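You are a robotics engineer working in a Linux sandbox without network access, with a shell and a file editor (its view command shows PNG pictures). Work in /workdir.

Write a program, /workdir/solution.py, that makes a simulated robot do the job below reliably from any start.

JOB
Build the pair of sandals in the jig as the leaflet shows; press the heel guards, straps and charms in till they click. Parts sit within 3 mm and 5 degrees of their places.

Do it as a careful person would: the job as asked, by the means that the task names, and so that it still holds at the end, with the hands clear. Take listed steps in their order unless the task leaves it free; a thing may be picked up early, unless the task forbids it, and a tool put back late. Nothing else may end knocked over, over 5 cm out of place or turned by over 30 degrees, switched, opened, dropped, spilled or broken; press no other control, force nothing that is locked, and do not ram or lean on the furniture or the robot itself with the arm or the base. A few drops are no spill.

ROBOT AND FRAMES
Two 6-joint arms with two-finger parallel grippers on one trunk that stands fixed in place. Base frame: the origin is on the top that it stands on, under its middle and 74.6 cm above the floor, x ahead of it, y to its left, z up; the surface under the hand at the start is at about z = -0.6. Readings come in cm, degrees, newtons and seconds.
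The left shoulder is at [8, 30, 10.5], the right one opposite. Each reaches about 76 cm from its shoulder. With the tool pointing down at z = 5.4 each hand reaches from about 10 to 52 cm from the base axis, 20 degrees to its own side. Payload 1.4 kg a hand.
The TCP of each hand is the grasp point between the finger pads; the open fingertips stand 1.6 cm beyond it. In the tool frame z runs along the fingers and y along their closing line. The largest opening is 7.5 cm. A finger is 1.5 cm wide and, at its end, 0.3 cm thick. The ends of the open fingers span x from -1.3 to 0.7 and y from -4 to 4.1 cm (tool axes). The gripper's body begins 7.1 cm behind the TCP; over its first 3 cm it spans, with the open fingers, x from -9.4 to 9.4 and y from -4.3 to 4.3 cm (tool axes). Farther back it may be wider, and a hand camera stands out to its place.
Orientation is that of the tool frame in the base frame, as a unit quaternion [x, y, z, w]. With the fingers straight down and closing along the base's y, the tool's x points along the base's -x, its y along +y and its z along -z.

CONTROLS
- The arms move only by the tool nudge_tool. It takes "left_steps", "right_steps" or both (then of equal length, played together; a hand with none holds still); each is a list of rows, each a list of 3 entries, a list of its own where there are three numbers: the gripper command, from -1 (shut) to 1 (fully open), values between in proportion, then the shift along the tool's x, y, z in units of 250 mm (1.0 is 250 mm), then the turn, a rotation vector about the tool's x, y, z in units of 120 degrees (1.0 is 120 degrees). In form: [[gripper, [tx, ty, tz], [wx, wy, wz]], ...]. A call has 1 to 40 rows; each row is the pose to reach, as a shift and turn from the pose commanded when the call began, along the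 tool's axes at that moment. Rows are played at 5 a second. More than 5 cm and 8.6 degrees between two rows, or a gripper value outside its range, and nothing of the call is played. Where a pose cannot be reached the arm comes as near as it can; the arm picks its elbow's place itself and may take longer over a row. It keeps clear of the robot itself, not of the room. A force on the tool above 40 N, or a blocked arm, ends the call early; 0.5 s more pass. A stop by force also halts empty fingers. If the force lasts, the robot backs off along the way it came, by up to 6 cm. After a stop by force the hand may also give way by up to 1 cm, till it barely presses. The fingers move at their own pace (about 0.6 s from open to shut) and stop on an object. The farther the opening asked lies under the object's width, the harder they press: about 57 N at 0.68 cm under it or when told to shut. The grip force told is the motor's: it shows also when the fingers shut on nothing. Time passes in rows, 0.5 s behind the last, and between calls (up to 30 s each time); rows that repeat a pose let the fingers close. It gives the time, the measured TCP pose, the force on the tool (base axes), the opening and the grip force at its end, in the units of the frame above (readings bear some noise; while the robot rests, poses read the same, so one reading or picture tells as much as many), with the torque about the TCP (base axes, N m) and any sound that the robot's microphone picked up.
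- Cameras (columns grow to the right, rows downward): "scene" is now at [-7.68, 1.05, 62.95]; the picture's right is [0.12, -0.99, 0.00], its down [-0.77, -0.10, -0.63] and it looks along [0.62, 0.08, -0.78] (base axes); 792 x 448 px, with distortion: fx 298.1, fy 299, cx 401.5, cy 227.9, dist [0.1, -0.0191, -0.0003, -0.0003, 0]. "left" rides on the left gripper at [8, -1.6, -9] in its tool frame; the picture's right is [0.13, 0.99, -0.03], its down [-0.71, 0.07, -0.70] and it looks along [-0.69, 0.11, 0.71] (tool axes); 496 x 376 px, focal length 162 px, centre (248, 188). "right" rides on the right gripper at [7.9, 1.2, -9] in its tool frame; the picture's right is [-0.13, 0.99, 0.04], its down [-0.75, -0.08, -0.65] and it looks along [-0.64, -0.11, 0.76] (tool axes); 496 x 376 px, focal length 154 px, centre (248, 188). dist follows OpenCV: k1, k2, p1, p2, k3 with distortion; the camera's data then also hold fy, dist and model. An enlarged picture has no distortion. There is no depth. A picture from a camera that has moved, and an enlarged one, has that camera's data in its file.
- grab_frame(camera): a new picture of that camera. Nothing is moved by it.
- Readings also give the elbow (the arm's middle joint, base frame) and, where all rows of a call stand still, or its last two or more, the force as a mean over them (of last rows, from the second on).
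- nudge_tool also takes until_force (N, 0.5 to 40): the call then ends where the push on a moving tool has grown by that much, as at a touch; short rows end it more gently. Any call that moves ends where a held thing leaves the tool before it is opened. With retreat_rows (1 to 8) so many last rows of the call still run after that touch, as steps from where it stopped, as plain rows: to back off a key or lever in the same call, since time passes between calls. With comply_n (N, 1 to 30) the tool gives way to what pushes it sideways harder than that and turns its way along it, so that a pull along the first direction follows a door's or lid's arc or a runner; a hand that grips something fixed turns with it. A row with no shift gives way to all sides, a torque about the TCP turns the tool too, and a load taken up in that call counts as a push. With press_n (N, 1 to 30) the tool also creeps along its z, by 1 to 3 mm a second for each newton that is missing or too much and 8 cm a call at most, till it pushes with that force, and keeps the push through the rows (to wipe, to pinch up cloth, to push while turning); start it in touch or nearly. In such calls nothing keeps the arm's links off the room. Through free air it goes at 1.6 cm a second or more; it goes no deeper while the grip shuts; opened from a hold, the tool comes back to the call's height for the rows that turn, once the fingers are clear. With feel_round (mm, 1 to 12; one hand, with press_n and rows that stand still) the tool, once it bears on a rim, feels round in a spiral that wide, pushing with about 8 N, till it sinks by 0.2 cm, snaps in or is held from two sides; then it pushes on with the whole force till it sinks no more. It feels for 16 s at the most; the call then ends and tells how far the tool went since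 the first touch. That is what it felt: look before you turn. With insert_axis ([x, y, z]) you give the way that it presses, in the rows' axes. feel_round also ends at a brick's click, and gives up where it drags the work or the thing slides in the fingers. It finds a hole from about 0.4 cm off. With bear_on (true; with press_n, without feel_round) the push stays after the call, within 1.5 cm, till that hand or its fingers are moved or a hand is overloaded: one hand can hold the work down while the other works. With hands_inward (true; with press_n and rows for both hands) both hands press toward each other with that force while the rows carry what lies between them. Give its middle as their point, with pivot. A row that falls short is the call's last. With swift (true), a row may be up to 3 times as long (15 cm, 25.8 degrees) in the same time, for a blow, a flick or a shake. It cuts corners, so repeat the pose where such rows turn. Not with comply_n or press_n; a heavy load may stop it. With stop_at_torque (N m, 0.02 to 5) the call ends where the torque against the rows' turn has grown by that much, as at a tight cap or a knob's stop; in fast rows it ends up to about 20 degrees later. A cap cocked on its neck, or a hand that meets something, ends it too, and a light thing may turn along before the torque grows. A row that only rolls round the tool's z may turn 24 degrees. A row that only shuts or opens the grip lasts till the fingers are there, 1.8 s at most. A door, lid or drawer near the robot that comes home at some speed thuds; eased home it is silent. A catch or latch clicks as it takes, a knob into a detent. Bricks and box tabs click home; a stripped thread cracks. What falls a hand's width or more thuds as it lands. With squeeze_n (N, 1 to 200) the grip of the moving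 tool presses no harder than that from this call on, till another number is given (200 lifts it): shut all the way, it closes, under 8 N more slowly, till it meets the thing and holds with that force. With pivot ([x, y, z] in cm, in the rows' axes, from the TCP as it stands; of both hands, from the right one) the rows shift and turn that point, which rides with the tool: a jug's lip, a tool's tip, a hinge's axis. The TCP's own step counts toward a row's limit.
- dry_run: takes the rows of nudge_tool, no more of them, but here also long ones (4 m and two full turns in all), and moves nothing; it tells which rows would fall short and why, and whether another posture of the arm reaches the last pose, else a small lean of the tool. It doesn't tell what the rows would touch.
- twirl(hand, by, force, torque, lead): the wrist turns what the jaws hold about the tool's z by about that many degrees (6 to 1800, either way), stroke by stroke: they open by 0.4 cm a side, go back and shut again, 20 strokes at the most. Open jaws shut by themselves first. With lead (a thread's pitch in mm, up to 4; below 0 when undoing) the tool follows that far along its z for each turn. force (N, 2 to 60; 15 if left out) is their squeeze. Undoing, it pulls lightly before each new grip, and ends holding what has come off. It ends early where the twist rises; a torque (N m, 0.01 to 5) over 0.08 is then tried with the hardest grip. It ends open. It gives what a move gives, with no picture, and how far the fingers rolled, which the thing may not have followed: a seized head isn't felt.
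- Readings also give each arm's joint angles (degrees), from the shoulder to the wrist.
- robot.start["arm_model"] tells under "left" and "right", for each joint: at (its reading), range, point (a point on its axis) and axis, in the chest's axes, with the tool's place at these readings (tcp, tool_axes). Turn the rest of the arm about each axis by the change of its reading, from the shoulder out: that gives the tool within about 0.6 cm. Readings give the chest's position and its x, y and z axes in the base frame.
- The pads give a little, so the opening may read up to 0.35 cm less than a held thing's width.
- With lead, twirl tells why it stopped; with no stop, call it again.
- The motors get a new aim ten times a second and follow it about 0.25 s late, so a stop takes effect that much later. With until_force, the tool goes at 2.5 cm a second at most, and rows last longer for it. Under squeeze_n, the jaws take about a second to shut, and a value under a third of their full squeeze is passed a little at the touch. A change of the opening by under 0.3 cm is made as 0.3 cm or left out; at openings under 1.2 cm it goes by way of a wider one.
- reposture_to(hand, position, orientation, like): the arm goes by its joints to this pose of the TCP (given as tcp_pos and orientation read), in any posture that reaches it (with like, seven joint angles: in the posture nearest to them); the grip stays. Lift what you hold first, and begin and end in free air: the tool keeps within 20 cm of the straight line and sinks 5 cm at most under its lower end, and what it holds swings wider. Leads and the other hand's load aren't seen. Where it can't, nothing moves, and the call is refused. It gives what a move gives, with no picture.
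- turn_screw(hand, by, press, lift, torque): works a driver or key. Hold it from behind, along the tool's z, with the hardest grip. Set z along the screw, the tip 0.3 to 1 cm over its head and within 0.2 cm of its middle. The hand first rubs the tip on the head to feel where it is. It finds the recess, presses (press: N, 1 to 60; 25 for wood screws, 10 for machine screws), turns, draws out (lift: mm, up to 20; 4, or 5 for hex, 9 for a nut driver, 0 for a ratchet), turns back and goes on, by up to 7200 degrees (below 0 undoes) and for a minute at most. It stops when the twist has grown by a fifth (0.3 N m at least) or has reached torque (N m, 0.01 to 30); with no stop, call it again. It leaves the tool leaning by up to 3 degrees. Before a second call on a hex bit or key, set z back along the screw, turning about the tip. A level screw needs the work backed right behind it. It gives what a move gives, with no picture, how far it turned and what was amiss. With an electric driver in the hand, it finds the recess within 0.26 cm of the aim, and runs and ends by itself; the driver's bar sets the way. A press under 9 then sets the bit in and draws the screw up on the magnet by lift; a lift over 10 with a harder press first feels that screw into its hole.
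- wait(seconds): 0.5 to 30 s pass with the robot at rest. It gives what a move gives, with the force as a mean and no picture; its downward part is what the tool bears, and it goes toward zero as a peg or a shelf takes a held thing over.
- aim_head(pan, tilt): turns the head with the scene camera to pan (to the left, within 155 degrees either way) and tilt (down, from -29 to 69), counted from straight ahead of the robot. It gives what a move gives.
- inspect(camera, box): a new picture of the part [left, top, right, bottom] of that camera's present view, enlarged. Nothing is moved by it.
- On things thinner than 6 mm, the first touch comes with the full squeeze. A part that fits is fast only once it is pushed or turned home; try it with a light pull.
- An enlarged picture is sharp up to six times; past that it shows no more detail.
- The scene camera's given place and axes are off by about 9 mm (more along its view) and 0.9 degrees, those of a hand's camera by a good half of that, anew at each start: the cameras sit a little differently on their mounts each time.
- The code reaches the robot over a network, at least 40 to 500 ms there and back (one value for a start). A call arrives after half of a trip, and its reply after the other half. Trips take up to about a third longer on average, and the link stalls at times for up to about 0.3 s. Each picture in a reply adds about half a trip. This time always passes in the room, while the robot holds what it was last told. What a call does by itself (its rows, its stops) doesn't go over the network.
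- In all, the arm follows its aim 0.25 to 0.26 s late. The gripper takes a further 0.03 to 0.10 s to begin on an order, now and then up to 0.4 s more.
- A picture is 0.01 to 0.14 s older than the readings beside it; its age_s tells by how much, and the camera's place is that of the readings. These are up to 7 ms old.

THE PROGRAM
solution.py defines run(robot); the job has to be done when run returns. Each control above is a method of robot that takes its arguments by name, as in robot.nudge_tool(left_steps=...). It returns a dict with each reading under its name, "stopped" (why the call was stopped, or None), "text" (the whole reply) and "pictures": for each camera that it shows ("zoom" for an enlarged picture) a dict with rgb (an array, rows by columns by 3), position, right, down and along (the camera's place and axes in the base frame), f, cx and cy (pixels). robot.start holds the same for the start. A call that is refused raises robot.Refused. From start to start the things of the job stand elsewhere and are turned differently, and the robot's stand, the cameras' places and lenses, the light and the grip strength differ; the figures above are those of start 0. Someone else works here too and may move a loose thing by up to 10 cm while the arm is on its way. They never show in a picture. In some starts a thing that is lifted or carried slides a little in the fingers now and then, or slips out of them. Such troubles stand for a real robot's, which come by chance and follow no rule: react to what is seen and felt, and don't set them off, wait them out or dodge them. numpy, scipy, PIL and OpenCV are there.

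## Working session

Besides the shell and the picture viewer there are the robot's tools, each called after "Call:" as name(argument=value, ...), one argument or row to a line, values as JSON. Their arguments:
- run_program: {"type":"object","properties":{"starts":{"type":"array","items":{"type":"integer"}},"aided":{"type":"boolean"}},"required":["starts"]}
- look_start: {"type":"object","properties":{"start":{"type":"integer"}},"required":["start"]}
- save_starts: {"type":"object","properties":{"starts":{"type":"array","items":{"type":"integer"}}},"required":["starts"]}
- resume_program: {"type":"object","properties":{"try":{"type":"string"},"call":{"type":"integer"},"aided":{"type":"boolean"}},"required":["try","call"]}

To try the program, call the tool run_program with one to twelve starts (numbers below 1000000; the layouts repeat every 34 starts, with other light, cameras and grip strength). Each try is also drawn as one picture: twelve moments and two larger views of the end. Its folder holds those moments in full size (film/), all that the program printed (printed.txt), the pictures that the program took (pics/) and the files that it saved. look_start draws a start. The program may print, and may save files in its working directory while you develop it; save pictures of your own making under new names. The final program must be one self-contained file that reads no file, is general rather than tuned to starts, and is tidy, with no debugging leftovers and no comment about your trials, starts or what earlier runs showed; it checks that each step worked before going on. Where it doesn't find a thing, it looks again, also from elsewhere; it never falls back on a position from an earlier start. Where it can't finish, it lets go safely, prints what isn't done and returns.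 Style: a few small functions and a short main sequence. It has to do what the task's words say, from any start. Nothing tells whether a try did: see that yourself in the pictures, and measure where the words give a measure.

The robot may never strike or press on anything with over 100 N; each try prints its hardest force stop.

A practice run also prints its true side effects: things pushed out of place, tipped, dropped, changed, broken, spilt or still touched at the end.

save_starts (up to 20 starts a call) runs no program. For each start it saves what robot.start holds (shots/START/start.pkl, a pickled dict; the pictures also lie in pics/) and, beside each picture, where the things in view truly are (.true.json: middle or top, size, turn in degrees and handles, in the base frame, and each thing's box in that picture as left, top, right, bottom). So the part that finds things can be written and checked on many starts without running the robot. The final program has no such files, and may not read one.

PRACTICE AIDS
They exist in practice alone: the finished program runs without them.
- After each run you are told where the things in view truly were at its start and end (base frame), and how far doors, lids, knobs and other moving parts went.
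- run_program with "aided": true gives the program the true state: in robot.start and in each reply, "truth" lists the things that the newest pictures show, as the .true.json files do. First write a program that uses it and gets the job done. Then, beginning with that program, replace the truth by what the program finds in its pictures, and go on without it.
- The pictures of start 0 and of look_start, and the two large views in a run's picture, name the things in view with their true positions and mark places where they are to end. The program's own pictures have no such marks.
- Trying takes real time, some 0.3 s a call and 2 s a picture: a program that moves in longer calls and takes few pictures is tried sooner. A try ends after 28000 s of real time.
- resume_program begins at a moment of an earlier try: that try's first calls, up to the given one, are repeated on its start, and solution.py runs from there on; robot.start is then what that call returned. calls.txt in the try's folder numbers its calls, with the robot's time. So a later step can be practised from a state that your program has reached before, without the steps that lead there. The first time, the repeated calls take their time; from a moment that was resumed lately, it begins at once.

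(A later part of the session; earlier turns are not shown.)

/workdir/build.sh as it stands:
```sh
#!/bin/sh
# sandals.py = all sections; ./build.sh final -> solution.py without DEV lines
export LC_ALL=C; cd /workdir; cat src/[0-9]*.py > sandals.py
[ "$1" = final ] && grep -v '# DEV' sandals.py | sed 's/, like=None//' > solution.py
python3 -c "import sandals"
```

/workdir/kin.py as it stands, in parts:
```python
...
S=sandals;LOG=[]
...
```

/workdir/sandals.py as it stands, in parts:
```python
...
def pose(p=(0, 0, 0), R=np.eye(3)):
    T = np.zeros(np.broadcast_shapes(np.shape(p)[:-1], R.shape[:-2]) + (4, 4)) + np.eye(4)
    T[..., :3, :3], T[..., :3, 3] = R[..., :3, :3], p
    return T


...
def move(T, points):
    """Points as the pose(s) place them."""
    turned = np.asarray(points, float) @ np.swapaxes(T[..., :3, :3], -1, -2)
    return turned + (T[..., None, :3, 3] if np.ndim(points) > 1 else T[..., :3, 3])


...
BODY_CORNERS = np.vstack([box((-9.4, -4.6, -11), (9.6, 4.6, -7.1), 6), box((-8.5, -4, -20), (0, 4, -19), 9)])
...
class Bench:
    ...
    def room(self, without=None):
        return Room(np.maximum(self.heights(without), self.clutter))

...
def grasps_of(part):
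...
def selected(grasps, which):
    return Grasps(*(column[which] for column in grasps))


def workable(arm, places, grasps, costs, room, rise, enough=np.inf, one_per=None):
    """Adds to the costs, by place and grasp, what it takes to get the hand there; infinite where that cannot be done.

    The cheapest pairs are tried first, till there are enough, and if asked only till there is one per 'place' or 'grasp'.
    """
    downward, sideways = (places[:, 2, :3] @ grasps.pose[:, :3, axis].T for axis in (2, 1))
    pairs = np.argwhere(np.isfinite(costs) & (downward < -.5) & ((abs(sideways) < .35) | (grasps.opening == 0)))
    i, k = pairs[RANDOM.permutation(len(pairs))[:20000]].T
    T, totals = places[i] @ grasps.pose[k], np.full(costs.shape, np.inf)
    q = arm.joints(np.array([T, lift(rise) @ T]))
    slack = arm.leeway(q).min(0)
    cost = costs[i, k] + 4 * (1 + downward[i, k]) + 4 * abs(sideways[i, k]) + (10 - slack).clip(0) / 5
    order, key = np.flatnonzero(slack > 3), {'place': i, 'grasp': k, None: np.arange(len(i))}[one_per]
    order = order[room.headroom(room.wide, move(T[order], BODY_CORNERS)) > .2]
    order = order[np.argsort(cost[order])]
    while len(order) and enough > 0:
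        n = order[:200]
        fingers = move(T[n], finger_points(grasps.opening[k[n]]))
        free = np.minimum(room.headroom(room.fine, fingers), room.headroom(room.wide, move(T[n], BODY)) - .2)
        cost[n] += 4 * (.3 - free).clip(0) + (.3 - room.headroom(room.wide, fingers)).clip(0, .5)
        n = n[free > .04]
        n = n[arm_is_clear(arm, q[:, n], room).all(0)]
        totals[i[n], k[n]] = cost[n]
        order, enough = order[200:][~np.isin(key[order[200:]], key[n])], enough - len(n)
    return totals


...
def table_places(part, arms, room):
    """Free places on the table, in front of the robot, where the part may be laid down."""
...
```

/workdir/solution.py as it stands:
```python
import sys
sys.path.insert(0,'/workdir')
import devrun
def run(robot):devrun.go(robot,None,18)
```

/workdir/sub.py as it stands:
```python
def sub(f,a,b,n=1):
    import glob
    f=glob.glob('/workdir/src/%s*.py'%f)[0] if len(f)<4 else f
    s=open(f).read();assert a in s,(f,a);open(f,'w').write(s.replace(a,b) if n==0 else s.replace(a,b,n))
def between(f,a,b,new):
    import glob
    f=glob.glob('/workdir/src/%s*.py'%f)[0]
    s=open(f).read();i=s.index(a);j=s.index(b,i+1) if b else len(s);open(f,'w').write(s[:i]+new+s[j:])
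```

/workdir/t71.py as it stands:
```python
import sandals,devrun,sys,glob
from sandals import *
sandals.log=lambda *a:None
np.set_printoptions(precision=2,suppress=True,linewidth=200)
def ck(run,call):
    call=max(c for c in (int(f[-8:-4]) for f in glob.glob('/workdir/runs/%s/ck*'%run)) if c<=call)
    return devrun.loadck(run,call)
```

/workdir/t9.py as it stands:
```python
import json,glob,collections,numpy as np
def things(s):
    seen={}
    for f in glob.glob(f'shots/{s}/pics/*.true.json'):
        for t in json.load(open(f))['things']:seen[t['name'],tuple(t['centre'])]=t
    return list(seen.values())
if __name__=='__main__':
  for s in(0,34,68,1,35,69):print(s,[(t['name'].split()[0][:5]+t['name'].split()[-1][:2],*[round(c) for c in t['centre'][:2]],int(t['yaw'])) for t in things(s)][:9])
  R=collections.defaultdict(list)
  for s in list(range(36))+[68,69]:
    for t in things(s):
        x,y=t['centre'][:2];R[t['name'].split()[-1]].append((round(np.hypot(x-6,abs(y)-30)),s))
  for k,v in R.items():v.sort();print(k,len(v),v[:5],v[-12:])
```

```bash
cd /workdir && ./R 051 | sed 's/\(<nohand@[0-9]*>\)\+/<nohand>/g' | cut -c1-420; ls layouts | wc -l; ./K "0 1 4" "13 19 20"
```

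```text
212 1907 O|lsol aaD.m||lrou SD.m||||lfoo D<drop@371>lD.m||ogua aaaaa<sit@523>laaaaaa<sit@635>laaaaaaa GAVE@764 |tgua aaaaaaaaaaaaaaaaaaa GAVE@1101 |ostr S<gone@1126>|wclo l|ostr aa<moved@1163><gone@1176>|bbal l|ostr aD...mm|tstr aD..D.mm|wclo aaaaaaaaaaaaaaaa GAVE@1626 |||gdia aaa.D.m||
213 1915 O|lfoo ll|wclo |pflo lll|lsol aaD.m||lrou D.mmm<seat@292>m|lsqu D.mmm<seat@356>m||rsqu S<gone@408>lS<short@418>S<locked; the commanded pose is now the measured one@432>S<short@437>S<short@442>SD.m|lfoo aaD.m||ogua aaaaaaaaaaaaaaaaaaa<sit@901> GAVE@901 |tgua aaaaaaaaaaaaaaaaaaa GAVE@1243 |ostr a<moved@1250>SSS<gone@1310>|rhea l|ostr aaD.mm||wclo <gone@1440>lSa<FORCE@1474>lSaa<miss@1526>a<moved@1532>a<miss@154
215 1793 O|lsol aD<sit@155><gone@172>lll<gone@187>llD<sit@207>D.m||||||||ogua aaaaaaaaaaaaaaaaaaa GAVE@804 |tgua SSS<gone@857>lS<gone@893>laaaaaaaaaaaa GAVE@1127 |ostr aS<gone@1171>|ysta l|ostr S<gone@1207>|ysta l|ostr S<gone@1239>|ysta l|ostr S<gone@1270>|ysta l|ostr S<gone@1303>|ysta l|ostr S<gone@1332>|ysta l|ostr S<gone@1361>|ysta l|ostr SaD.mm||wclo aa.D.m||ysta aa.D..m|||pflo D....m
216 1474 O|lsol aaD.m||lrou S<gone@239>laD.m||||||ogua aaaaaaaaaaaaaaaaaaaa GAVE@776 |tgua aaaaaaaaaaaaaaaaaaa GAVE@1109 |ostr aD<sit@1141>D.mm|tstr D..m<seat@1211>D..mm|wclo a.D.m|||||
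217 1734 O|tgua lll|lsol aaD.m||||||||ogua aaaaaaa<miss@555>aaaaaaaaaaaa GAVE@773 |tgua aaaaaaaaaaaaaaaaaa GAVE@1110 |ostr aaaD...mm||wclo aaaaaaaaaaaa<moved@1469>aaaa<drop@1551>l GAVE@1555 |bbal D.<FORCE@1588>m|ysta D....m|||
218 1622 O|lsol aaD.m||lrou D<drop@233>lD.mm||||||ogua aaaaaaaaaaaaaaaaaaa<drop@735>a GAVE@756 |tgua aaaaa<drop@841>aaaaaaa<drop@965>aaaaa<drop@1055>aa GAVE@1094 |||wclo aa.D..m||||rhea a<miss@1386>a<miss@1399>a<drop@1415>la<miss@1435>a<art charm CRASH Traceback (most recent call last):@1449>raise LinAlgError("SVD did not converge")numpy.linalg.LinAlgError: SVD did not convergea<miss@1467>aaaa..D..m|
219 2609 O|||||||||ogua aaD.mm|lfoo m|tgua aaaaaa<sit@557>laaa<sit@610>laaaaaaaaa GAVE@782 |ostr S<gone@808>|wclo l|ostr aaaaaD.mm|tstr D<drop@973>lD............<entry@1026>D............<entry@1077>D<moved@1088><gone@1094>laaD<drop@1141>lD<sit@1156>D<drop@1176>llllaaD.mm|wclo aa.D..........m<gone@1392>laaa.D......<te cloud charm the orange strap has left its place@1511>|lsol a<left sole the orange strap has left its 
221 1474 O|lsol a<moved@131>aD.m||||||||ogua aaaaaaaaaaaaaaaaaaaa GAVE@745 |tgua aaaaaaaaaaaaaaaaaaaa GAVE@1080 |ostr aaD.mm||wclo a.D...m||ysta a.D.m||rhea D.....m<seat@1393>D.....m|
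222 2599 O|lsol aaD.m||||||||ogua aaaaaaaaaaaaa<drop@650>aaaaaa GAVE@764 |tgua S<short@771>S<gone@783>llS<gone@828>llS<gone@873>ll<gone@903>l32<unseen@1003>lll<gone@1035>l32<unseen@1135> GAVE@1135 |ostr aaD.mm|tstr D...mm|wclo a.D.m||ysta D.m<gone@1420>laaa.....D..m|gdia a..D<en diamond charm the teal strap has left its place@1585>|rsol m|gdia <gone@1603>l36<unseen@1736>l36<unseen@1869> GAVE@1869 |rhea D<red heart ch
223 1761 O|rrou |lsol aaD.m||||rrou <gone@295>l18S<short@394>S<gone@419>lllS<moved@435>S<gone@454>lllS<gone@482>lllS<short@496>S<gone@515>lS<gone@539> GAVE@539 ||||ogua aaaaaaaaaaaaaaaaaaa GAVE@996 |tgua S<gone@1020>laaaaaaaaaaaaaaaa GAVE@1318 |ostr aaD.mm|tstr aD<sit@1432><gone@1443>laD.mm|wclo aaa.D.m|||||
224 1649 O|||||||||ogua aaaaaaaaaaaaaaaaaaa GAVE@713 |tgua aaaaaaaaaaaaaaaaaa GAVE@1052 |ostr aaD.mm||wclo aaaaa.D<moved@1281><gone@1287>l<gone@1295><gone@1301>llS<moved@1326>a<moved@1341><gone@1352>l<gone@1376>lS<moved@1407><gone@1419>l<gone@1432>llll GAVE@1470 |||||
227 82 O
25
0 33s 24 moves (left sole the fingers missed the left sole) (right sole the fingers missed the right sole) (left round the fingers missed the left round) (left square the fingers missed the left square) (right round the 
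1 71s 46 moves FAIL left sole: {'the fingers missed the white cloud'} [1 shove left sole] FAIL right sole: {'the fingers missed the white cloud'} FAIL left round: {'the fingers missed the white cloud'} [1 shove left roun
4 43s 28 moves (left sole the fingers missed the left sole) (right sole the fingers missed the right sole) (left round the fingers missed the left round) (left square the fingers missed the left square) (right round the 
13 45s 46 moves FAIL left sole: {'the fingers missed the red heart'} FAIL right sole: {'the fingers missed the red heart'} FAIL left round: {'the fingers missed the red heart'} FAIL left square: {'the fingers missed the 
19 69s 47 moves FAIL left sole: {'the fingers missed the green diamond'} FAIL right sole: {'the fingers missed the green diamond'} FAIL left round: {'the fingers missed the green diamond'} FAIL left square: {'the fingers
20 35s 23 moves (left sole the fingers missed the left sole) (right sole the fingers missed the right sole) (left round the fingers missed the left round) (left square the fingers missed the left square) (right round the
```

```bash
cd /workdir && grep -n "grip\|def \|sandals\.\|S\." kin.py | cut -c1-190 | head -40; grep -B12 "SVD did" runs/051_start218/log.txt | grep -i "file\|  [a-z]" | cut -c1-160 | tail -8; grep -n "MISHAPS =" src/*.py
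```

```text
6:S.log=lambda *a:LOG.append(' '.join(str(round(float(x),1) if isinstance(x,(float,np.floating)) else x) for x in a))
7:S.print=lambda *a:0
8:def play(s,c,**k):s.read=s.command=np.array(c[-1]);s.clicked=True;s.width=s.opening if not s.load else s.width
9:def grip(s,o,q=200):s.opening=o;s.width=o or sys._getframe(1).f_locals.get('plan',Move(*[0]*6)).width
10:def sync(s):s.command=s.read
11:Arm.play,Arm.grip,Arm.synchronise=play,grip,sync
12:S.refit=lambda b,a,t,sp,guess=None,*r,**k:(t.T if guess is None else guess[0],1.)
13:def recognise(b,a,p):
17:S.recognise=recognise
18:S.feel_beside=lambda *a:np.inf
19:def slide(b,p,f=S.slide):
21:S.slide=slide
22:def td(s,T,level):return level
24:def find(s,p):raise Trouble('LOST '+p.name)
27:def adv(b,p,f=S.advance):
31:S.advance=adv
32:def install(b,p):
34:        attempt(b,S.advance,p)
38:def layout(n):
63:def bench(n):
    return np.concatenate([B[..., :3, 3] - A[..., :3, 3], angles(B @ inv(A))], -1)
  File "/workdir/sandals.py", line 60, in angles
    return Rotation.from_matrix(T[..., :3, :3]).as_rotvec(degrees=True)
  File "scipy/spatial/transform/_rotation.pyx", line 1159, in scipy.spatial.transform._rotation.Rotation.from_matrix
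    u, s, vh = gufunc(a, signature=signature)
    raise LinAlgError("SVD did not converge")
src/1_geometry.py:29:MISHAPS = Trouble, ValueError, LookupError, TypeError, cv2.error
```

```bash
cd /workdir && W=150 ./L 051_start215 "SLANT\|look_over" | awk '$1>1128&&$1<1240' | head -32
```

```text
1130 rec orange strap .91 [.03 .64 .09 .2 .21 -.48] tilt .29 low .08 
1130 aside blue ball left 11.51 None [26.99 -4.47] tilt .0 .0 tool 24.0 24.0 pad [.11 1.28] w 1.56 2.66
1133 refit blue ball .93 [.12 .58 -.12 .39 .89 -1.29]
1134 felt inf
1137 gripped blue ball width 1.39 of 1.56 force 51.0 [. -.01 -. -.01 -. -.]
1139 refit blue ball .81 [-.01 -.01 -.08 1.55 .15 1.22]
1139 put blue ball None .43 lean .0 grasp off [-.07 -.05 -.17 -.72 .69 1.91]
1142 refit blue ball .81 [.03 .01 -.02 1.79 1.1 -.41]
1147 rec orange strap .98 [-.21 -.32 .28 .35 .01 .24] tilt .35 low .26 
1147 shove yellow star left [4.31 25.43 .7] [6.22 -6.22 .] 39.12 side -.6 axis .0
1150 refit yellow star .91 [-.38 -.26 .08 .59 .24 1.51]
1160 rec orange strap .82 [.25 .22 -.09 .51 .34 -.48] tilt .61 low -.12 
1164 rec yellow star -.0 [.2 -2.32 .21 6.28 -123.41 125.02] tilt 89.25 low .08 
1169 rec yellow star .06 [1.14 1.02 2.22 26.97 46.36 149.28] tilt 38.81 low 2.27 
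1171 rec yellow star .08 [1.22 -.07 1.61 -68.28 85.27 -91.71] tilt 93.02 low 1.41 
1171 TROUBLE orange strap the yellow star is not where it was seen
1171 == yellow star real 1824 cpu 222
1177 rec yellow star .8 [-.09 .73 -.8 -.14 -.98 -4.6] tilt 90.97 low -.15 
1177 == orange strap real 1833 cpu 223
1181 rec orange strap .95 [.1 .23 -.06 -.27 .31 .07] tilt .41 low -.07 
1181 shove yellow star left [6.24 23.96 .67] [7.62 -4.4 .] 42.52 side -.63 axis .89
1184 refit yellow star .83 [.27 -.04 -.07 -1.74 .42 .03]
1198 rec orange strap .92 [-.23 -.16 .03 -.09 .15 .22] tilt .17 low .02 
1200 rec yellow star .02 [.72 -.19 1.71 -102.15 -64.35 -25.] tilt 43.4 low 1.9 
1202 rec yellow star .06 [1.1 -.63 1.51 -107.58 -62.43 -35.81] tilt 39.44 low 1.69 
1207 rec yellow star .55 [-3.39 3.07 .43 -.04 -1.79 26.34] tilt 88.26 low .43 
1207 TROUBLE orange strap the yellow star is not where it was seen
1207 == yellow star real 1874 cpu 229
1214 rec yellow star .78 [.16 .07 -.16 .79 -1.37 .48] tilt 88.6 low -.12 
1214 == orange strap real 1882 cpu 230
1216 rec orange strap .81 [.12 -.06 -.05 .18 .13 -.41] tilt .23 low -.06 
1216 shove yellow star left [8.77 23.63 .67] [-8.31 -4.8 .] 34.79 side .53 axis 1.0
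```

```bash
cd /workdir && python3 - <<'E'
s=open('kin.py').read()
s=s.replace("s.clicked=True;","")
s=s.replace("Arm.play,Arm.grip,Arm.synchronise=play,grip,sync","""Arm.play,Arm.grip,Arm.synchronise=play,grip,sync
def pinch(s,q):s.opening=0;s.width=sys._getframe(1).f_locals['plan'].width
Arm.pinch=pinch
def press(a,T,p,force):a.clicked=force>10;return a.clicked
S.press=press""")
open('kin.py','w').write(s)
E
./K "0 1 4" "13 19 20"
```

```text
0 116s 49 moves [1 shove right footbed] FAIL orange guard: set() FAIL teal guard: set() [1 shove teal strap] [1 shove white cloud]
1 130s 54 moves [1 shove left sole] FAIL right footbed: {'no clear way for the right arm', 'nohand it'} [3 shove right footbed] FAIL orange guard: set() FAIL teal guard: set() (orange strap no clear way for the right arm
4 108s 49 moves [1 shove right round] [1 shove right square] FAIL orange guard: set() FAIL teal guard: set() [1 shove orange strap]
13 108s 50 moves FAIL orange guard: set() FAIL teal guard: set() (teal strap no clear way for the left arm)
19 115s 50 moves FAIL orange guard: set() FAIL teal guard: set() [1 shove teal guard]
20 121s 51 moves FAIL orange guard: set() FAIL teal guard: set() [1 shove teal guard]
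```

```bash
cd /workdir && sed -n 14,42p kin.py | cut -c1-200; ./K "13" "0" "-v -p8" | head -30
```

```text
def press(a,T,p,force):a.clicked=force>10;return a.clicked
S.press=press
S.refit=lambda b,a,t,sp,guess=None,*r,**k:(t.T if guess is None else guess[0],1.)
def recognise(b,a,p):
    if not in_its_host(p):
        r=np.concatenate(p.symmetry[:,:3,:3]@np.transpose(p.rests),1).T@p.T[:3,:3].T;m=pose(p.middle);p.T=m@righted(r[r[:,2].argmin()])@inv(m)@p.T
    b.confirm(p,p.T);return True
S.recognise=recognise
S.feel_beside=lambda *a:np.inf
def slide(b,p,f=S.slide):
    if f(b,p):c=pose(p.middle);p.T=c@turn('z',RANDOM.uniform(-25,25)*(p.mesh.size<5))@inv(c)@p.T;return True
S.slide=slide
def td(s,T,level):return level
Arm.touch_down=td
def find(s,p):raise Trouble('LOST '+p.name)
Bench.find=find
class Stuck(Exception):pass
def adv(b,p,f=S.advance):
    t=[l for l in LOG if 'TROUBLE' in l]
    if len(t)>2:raise Stuck
    f(b,p)
S.advance=adv
def install(b,p):
    for _ in range(12):
        attempt(b,S.advance,p)
        for o in b.parts[6:b.parts.index(p)]:o.placed=True
        if p.placed:return
    raise Trouble
def layout(n):
 aside red heart left 12 None [26 -9] tilt 90 46 tool 0 43 
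 aside orange guard left 13 None [-38 -21] tilt 90 90 tool 12 12 
 aside orange guard left 13 None [32 0] tilt 90 90 tool 6 6 
 aside orange guard right 13 None [35 0] tilt 90 90 tool 8 8 
 aside orange guard right 13 None [33 1] tilt 90 90 tool 6 6 
 aside orange guard right 13 None [ 17 -19] tilt 90 90 tool 6 6 
 aside orange guard left 13 None [-38 -11] tilt 90 90 tool 6 6 
 aside orange guard left 13 None [-36 -6] tilt 90 90 tool 6 6 
 aside orange guard left 13 None [-37 -16] tilt 90 90 tool 6 6 
 aside orange guard left 14 None [ 19 -14 ] tilt 90 90 tool 8 8 
 aside orange guard right 13 None [32 -1] tilt 90 90 tool 6 6 
 aside orange guard right 13 None [35 -1] tilt 90 90 tool 6 6 
13 39s 12 moves FAIL orange guard: set()
 aside orange guard right 13 None [37 -5] tilt 90 90 tool 8 8 
 aside orange guard right 13 None [30 -4] tilt 90 90 tool 6 6 
 aside orange guard right 13 None [30 -3] tilt 90 90 tool 8 8 
 aside orange guard right 13 None [33 -4] tilt 90 90 tool 8 8 
 aside orange guard right 13 None [33 -3] tilt 90 90 tool 8 8 
 aside orange guard right 13 None [32 -1] tilt 90 90 tool 8 8 
 aside orange guard right 13 None [38 -5] tilt 90 90 tool 6 6 
 aside orange guard right 13 None [31 -2] tilt 90 90 tool 8 8 
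 aside orange guard right 13 None [31 -4] tilt 90 90 tool 8 8 
 aside orange guard right 13 None [39 -6] tilt 90 90 tool 8 8 
 aside orange guard right 13 None [29 -0] tilt 90 90 tool 8 8 
 aside orange guard right 13 None [30 -3] tilt 90 90 tool 8 8 
0 39s 12 moves FAIL orange guard: set()
```

```bash
cd /workdir && cat t70.py | cut -c1-220; sed -n 43,100p kin.py | cut -c1-200
```

```text
import sandals,devrun,sys
from sandals import *
sandals.log=lambda *a:None
np.set_printoptions(precision=2,suppress=True,linewidth=200)
import glob
run,call,idx=sys.argv[1],int(sys.argv[2]),int(sys.argv[3])
call=max(c for c in (int(f[-8:-4]) for f in glob.glob('runs/%s/ck*'%run)) if c<=call)
b=devrun.loadck(run,call);p=b.parts[idx]
print(call,p.T[:3],[a.base[:2,3] for a in b.arms])
room=b.room(p)
for a in b.arms:
    g=ways_to_take(a,p,room);print(a.side,len(g.pose),np.unique((180-tilt(p.T@g.pose)).round(0)) if len(g.pose) else '')
for s,goals in enumerate(stages(b.arms,p,room)):
    m=moves(b.arms,p,goals,room)
    print(s,len(goals),dict(Counter(round(float(tilt(g.T))) for g in goals)),{tuple(move(g.T,p.mesh.middle)[:2].round().tolist()) for g in goals},len(m),m and (m[0].cost,m[0].place.T[:2,3],tilt(m[0].place.T)))
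    if m:break
    f='/tmp/layout%d.pkl'%n
    real=sorted(glob.glob('/workdir/layouts/%d.pkl'%n))
    if real and all(T is not None for T in pickle.load(open(real[0],'rb'))[1].values()):return pickle.load(open(real[0],'rb'))
    if os.path.exists(f):return pickle.load(open(f,'rb'))
    rack,parts=make_parts();r='runs/018_start%d'%n;R=np.random.default_rng(n)
    if os.path.exists(r):stand=[d for d in load(r) if d['tag']=='whole'][0]['stand'];F,U=pickle.load(open(r+'/found.pkl','rb'))
    else:
        pic=FakeRobot(n).start['pictures']['scene'];T,sc=find_jig(View(pic,camera_pose(pic)));stand=inv(T)
        U=((Room.chart.points()[...,1]>25)*10).astype('f');F={'rack':pose((0,14.5,0))}
    tr=things(n);z0=min(t['foot_top_z'][0] for t in tr);H=bare_table(stand);stamp(H,rack.mesh,F['rack'])
    for p in sorted(parts,key=lambda p:-p.mesh.size):
        key=[k for k in p.name.split() if not(p.kind=='cushion' and k in('left','right'))];m=[t for t in tr if all(k in t['name'] for k in key)]
        if F.get(p.name) is None:
            if m:t=m[0];tr.remove(t);at=move(stand,t['centre']);yaw=t['yaw']+heading(stand);rest=min(p.rests,key=lambda d:abs(tilt(righted(d))-t['tilt'])+d[1])
            else:
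                free=ndimage.distance_transform_edt(H==0)*.2
                while 1:
                    at=move(stand,(R.uniform(12,50),R.uniform(-45,45),0))
                    if Room.chart.lookup(free,at)>1.5 and at[1]<20:break
                yaw=R.uniform(0,360);rest=p.rests[R.integers(len(p.rests))]
            T=pose(at)@turn('z',yaw)@righted(rest)@pose(-p.mesh.middle);pts=move(T,p.mesh.points)
            F[p.name]=lift(-pts[:,2].min()+(Room.chart.lookup(H,pts).max() if p.kind=='charm' else 0))@T
        stamp(H,p.mesh,F[p.name])
    pickle.dump((stand,F,U),open(f,'wb'));return stand,F,U
def bench(n):
    stand,F,U=layout(n);b=Bench.__new__(Bench);b.stand=stand;b.arms=fake_arms(n,stand);b.rack,b.parts=make_parts();b.jig=b.parts[0].host;b.ground=bare_table(stand);b.clutter=U.astype('f');b.clutter[:3
    for a in b.arms:a.home=a.q
    for p in [b.rack]+b.parts:p.T=F[p.name]
    for p in sorted([b.rack]+b.parts,key=lambda p:-p.mesh.size):p.T=b.at_rest(p,p.T)
    return b
if __name__=='__main__':
    for n in [int(a) for a in sys.argv[1:] if a[0]!='-']:
        b=bench(n);t0=time.time();out=[];total=0
        only=[int(a[2:]) for a in sys.argv if a[:2]=='-p']
        for i,p in enumerate(b.parts):
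            if only and i not in only:p.T=p.seats[0];p.placed=True;continue
            LOG.clear()
            try:install(b,p)
            except (Trouble,Stuck) as e:
                out.append('FAIL %s: %s'%(p.name,{l.split(p.name,1)[1][1:].replace(p.name,'it') for l in LOG if 'TROUBLE' in l}));p.T=p.seats[0];p.placed=True
                for a in b.arms:a.load=None
            else:out+=list({'(%s)'%l[8:] for l in LOG if 'TROUBLE' in l})
            k=sum(l.startswith(' shove') for l in LOG);out+=['[%d shove %s]'%(k,p.name)]*(k>0)
            total+=sum(l.startswith((' aside',' direct',' shove')) for l in LOG)
            if '-v' in sys.argv:print('\n'.join(l for l in LOG if l.startswith((' aside',' direct',' shove','TROUBLE'))))
        print(n,'%.0fs'%(time.time()-t0),total,'moves',' '.join(out).replace(' charm','').replace(' heel','').replace(' cushion','').replace('no hand gets at the','nohand'),flush=True)
```

```bash
cd /workdir && export OPENBLAS_NUM_THREADS=1; python3 t70.py 051_start224 600 8 | cut -c1-300; diff src_050/8_grasps.py src/8_grasps.py | grep "^[<>]" | cut -c1-170 | head -50; diff src_049/4_arm.py src/4_arm.py | grep FINGER | cut -c1-200;  diff src_050/4_arm.py src/4_arm.py | grep "FINGER\|TIP -" | cut -c1-200
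```

```text
589 [[ 0.99 -0.12 -0.12 28.68]
 [-0.12  0.01 -0.99 -8.4 ]
 [ 0.12  0.99  0.    2.47]] [array([ -4.78, -31.07]), array([ 55.47, -25.55])]
left 312 [ 2.  3.  7.  8. 12. 13. 16. 17. 21. 22. 26. 27. 31. 32. 36. 37. 40. 42. 47.]
right 560 [ 2.  3.  7.  8. 12. 13. 16. 17. 18. 21. 22. 23. 26. 28. 31. 33. 36. 38. 40. 43.]
0 2 {0: 1, 180: 1} {(-5.0, -7.0)} 0 []
1 156 {0: 78, 180: 78} {(22.0, -8.0), (18.0, -8.0), (34.0, -0.0), (30.0, -16.0), (26.0, -16.0), (34.0, -4.0), (-34.0, -24.0), (30.0, -8.0), (26.0, -8.0)} 0 []
2 216 {0: 108, 180: 108} {(22.0, -8.0), (18.0, -8.0), (34.0, -0.0), (30.0, -16.0), (26.0, -16.0), (34.0, -4.0), (-34.0, -24.0), (30.0, -8.0), (26.0, -8.0)} 0 []
3 216 {0: 108, 180: 108} {(22.0, -8.0), (18.0, -8.0), (34.0, -0.0), (30.0, -16.0), (26.0, -16.0), (34.0, -4.0), (-34.0, -24.0), (30.0, -8.0), (26.0, -8.0)} 0 []
> def deepened(grasps, corners):
>     """The grasps, pushed on till each fingertip has passed the corner that it will close on."""
>     _, across, along = np.moveaxis(move(inv(grasps.pose), corners), -1, 0)
>     contacts = [np.where(side > side.max(1, keepdims=True) - .03, along, np.inf).min(1) for side in (across, -across)]
>     return grasps._replace(pose=grasps.pose @ pose(np.outer((np.max(contacts, 0) + .22 - TIP).clip(0), (0, 0, 1))))
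> 
> 
<     pitches = np.arange(-most, min(most + 1, 180), 6.)
>     pitches = np.arange(-most, min(most + 1, 180), 5. if part.kind == 'guard' else 6.)
>     if part.kind == 'charm':
>         return deepened(make_grasps(pinches(part), pitches, PADS[1:], (.55, .3)), part.mesh.hull)
<         return make_grasps(pinches(part), pitches, PADS[part.kind == 'charm':], (.55, .3))
>         return make_grasps(pinches(part), pitches, PADS, (.55, .3))
>     if part.kind == 'charm' and is_seat.all():  # only an upright hand can press it home
>         costs += 3 * (grasps.pose[:, 2, 2] > -.94)
<     reach = np.min([abs(norm((spots - arm.base[:3, 3])[:, :2], axis=1) - 32) for arm in arms], 0)
<     costs = reach / 8 + norm(spots, axis=1) / 25 + (11 - clearance).clip(0) / 3
>     reach = np.array([abs(norm((spots - arm.base[:3, 3])[:, :2], axis=1) - 32) for arm in arms])
>     costs = reach.min(0) / 8 + norm(spots, axis=1) / 25 + (11 - clearance).clip(0) / 3
<     chosen = good[np.argsort(costs[good] + RANDOM.uniform(0, 1.5, len(good)))[:10]]
>     for_each_and_all = (costs + np.vstack([reach, reach.max(0)]) / 5)[:, good] + RANDOM.uniform(0, 1.5, len(good))
>     chosen = np.unique(good[np.argsort(for_each_and_all)[:, :4]])
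<     return [Place(part.host, T, cost + RANDOM.uniform(), .3) for T, cost in zip(poses, awkwardness(part, poses))]
>     return [Place(part.host, T, cost + RANDOM.uniform(9, 10), .3) for T, cost in zip(poses, awkwardness(part, poses))]
<     grasps = selected(grasps, RANDOM.permutation(len(grasps.pose))[:6000])
>     fit_now = np.isfinite([workable(arm, part.T[None], grasps, grasps.cost[None], room, 1)[0] for arm in arms]).any(0)
>     grasps = selected(grasps, fit_now | (RANDOM.permutation(len(grasps.pose)) < 6000))
<     poses[:, 2, 3] += .35 - move(poses, finger_points(0))[..., 2].min(1)
>     poses[:, 2, 3] += .35 - move(poses, SHUT_TIPS)[..., 2].min(1)
< FINGER = np.array([(TIP, -.5, .65, .005, .2), (-1.1, -3, .65, .08, .68), (-3, -5, .65, .2, 1.5), (-5.2, -8.5, .65, .28, 2.55)])
> FINGER = np.array([(TIP, -.5, .65, .005, .2), (-1.1, -3, .65, .08, .68), (-3, -5, .65, .2, 1.5), (-5.1, -9.5, .65, .28, 2.55)])
```

```bash
cd /workdir && export OPENBLAS_NUM_THREADS=1; cat > t74.py <<'E'
from t71 import *
b=ck('051_start224',600);p=b.parts[8];room=b.room(p)
places=table_places(p,b.arms,room);g=grasps_of(p);g=selected(g,g.width>4)
poses=np.array([pl.T for pl in places])
kinds=[tuple(abs(T[2,:3]).round(1)*np.sign(T[2,:3]+.01)) for T in poses]
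ok=np.any([np.isfinite(workable(a,poses,g,np.zeros((len(poses),len(g.pose))),room,3.4)) for a in b.arms for _ in range(3)],0)
for k in set(kinds):
    i=[j for j,x in enumerate(kinds) if x==k];I,K=np.nonzero(ok[i]);T=poses[i][I]@g.pose[K]
    c=Counter(np.degrees(np.arctan2(T[:,2,0],-T[:,2,2])).round().astype(int).tolist())
    print([float(x) for x in k],len(i),sorted((a,n) for a,n in c.items() if abs(a)>30))
E
python3 t74.py; grep -h "aside.*guard" runs/050*/log.txt | awk '{for(i=1;i<=NF;i++)if($i=="tilt"&&($(i+1)-$(i+2))^2>400)print int($(i+1)+.5),$(i+2),int($(i+4)+.5),int($(i+5)+.5)}' | sort | uniq -c
```

```text
[0.1, 1.0, 0.0] 108 [(-40, 312), (-35, 333), (35, 205)]
[-0.1, 1.0, 0.0] 108 [(-40, 345), (-35, 338), (35, 199)]
[0.0, -1.0, 0.0] 108 []
[0.0, 0.0, -1.0] 108 [(-50, 50), (-45, 153), (-40, 182), (-35, 228), (35, 119), (40, 81), (45, 28)]
[0.0, 0.0, 1.0] 108 [(-50, 58), (-45, 142), (-40, 200), (-35, 233), (35, 133), (40, 68), (45, 33)]
      1 177 132.0 25 24
      1 177 132.0 3 48
      1 179 132.0 1 48
      2 179 132.0 13 36
      3 179 132.0 6 42
      1 180 132.0 0 48
      1 180 132.0 12 36
      1 180 132.0 18 30
      1 180 132.0 24 24
      1 180 132.0 30 18
      2 180 132.0 6 42
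      1 180 90.0 48 42
      1 89 179.82 43 48
     24 90 0.0 42 48
      1 90 0.0 44 48
      7 90 179.82 42 48
```

```bash
cd /workdir && python3 - <<'E'
from sub import *
sub('8_',"move(T[order], BODY_CORNERS)) > .2]","move(T[order], BODY_CORNERS)) > -.1]")
E
./build.sh; ./K "0 1 4" "13 19 20"
```

```text
0 42s 29 moves [1 shove right footbed] [1 shove teal strap] [1 shove white cloud]
1 60s 36 moves [1 shove left sole] FAIL right footbed: {'nohand it'} [2 shove right footbed]
4 43s 30 moves [1 shove right round] [1 shove right square] [1 shove orange strap]
13 39s 32 moves (teal strap no clear way for the left arm)
19 50s 32 moves [1 shove teal guard]
20 46s 30 moves [1 shove teal guard]
```

```bash
cd /workdir && ./K "2 3 5 6 7 8 9 10 11" "12 14 15 16 17 18 21 23 30"; ./K "1" "32" "-v -p7" | head
```

```text
2 31s 26 moves 
3 42s 32 moves [1 shove left footbed]
5 53s 32 moves [1 shove right sole] [1 shove left round]
6 42s 31 moves 
7 41s 28 moves 
8 70s 36 moves [1 shove left round] [1 shove orange strap]
9 54s 33 moves [1 shove right square] [2 shove orange strap]
10 52s 30 moves (right round no clear way for the left arm) [2 shove right round] [1 shove orange strap]
11 61s 32 moves [1 shove teal guard]
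12 42s 29 moves [1 shove left round]
14 54s 31 moves 
15 43s 30 moves [1 shove orange strap]
16 53s 30 moves [1 shove left sole]
17 35s 26 moves [1 shove right round]
18 70s 34 moves [1 shove teal guard]
21 58s 32 moves [1 shove right round] [3 shove orange strap]
23 50s 30 moves [1 shove left square]
30 54s 34 moves [1 shove left square] [1 shove teal guard] [1 shove orange strap]
 shove red heart right [ 23 -27 1] [-6 6 0 ] 8 side -0 axis 0
 shove white cloud right [ 2 -0 2] [3 3 0 ] 22 side -0 axis 1
 aside white cloud right 16 None [47 7] tilt 90 90 tool 0 0 
 aside green diamond left 10 None [-23 0] tilt 0 0 tool 0 0 
 shove right footbed right [ 21 -30 0] [-3 -0 0 ] 9 side 0 axis 0
 shove red heart right [ 17 -22 1] [-4 7 0 ] 18 side -0 axis 0
TROUBLE right footbed no hand gets at the right footbed
TROUBLE right footbed no hand gets at the right footbed
TROUBLE right footbed no hand gets at the right footbed
1 27s 6 moves FAIL right footbed: {'nohand it'} [4 shove right footbed]
```

```bash
cd /workdir && ./R 050_start171 | cut -c1-600; grep -h "footbed" runs/050_start171/log.txt | grep "shove\|aside\|direct" | cut -c1-200; ls runs/050_start171/plan*.png; python3 - <<'E'
import cv2,glob
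f=sorted(glob.glob('/workdir/runs/050_start171/plan*.png'))[0];im=cv2.imread(f);print(im.shape);cv2.imwrite('/workdir/v/a.png',cv2.resize(im,None,fx=900/im.shape[1],fy=900/im.shape[1],interpolation=cv2.INTER_AREA))
E
```

```text
171 1503 O<gone@115>|wclo l<gone@126><gone@126><gone@134><gone@140>l|lsol SSaaD.m|rsol aD.mmm<seat@341>mm|||rrou D<moved@429>D.m|||rfoo S<short@511>S<short@517>S<gone@541>|rhea l|rfoo S<short@550>S<short@556>S<gone@584>|rhea l|rfoo S<gone@613>|rhea l|rfoo S<short@623>a<nohand@645><nohand@647><nohand@650><nohand@653><nohand@655><nohand@658><nohand@661><nohand@663><nohand@666><nohand@669><nohand@671><nohand@676><nohand@678><nohand@681><nohand@684> GAVE@684 ||lfoo mmm|tgua S< body); the commanded pose is now the measured one@778>aaaD.mmFaaD.mm|ostr aaaaD.mm|tstr <gone@1081>lD<sit@1098>aD...mm|wcl
485 1092s  direct left footbed left 2.05 sole [-5.  0.] tilt 0.0 0.0 tool 0.0 0.0 pad [0.25 1.59] w 4.9 6.0
runs/050_start171/plan0026.png
runs/050_start171/plan0107.png
(501, 751, 3)
```

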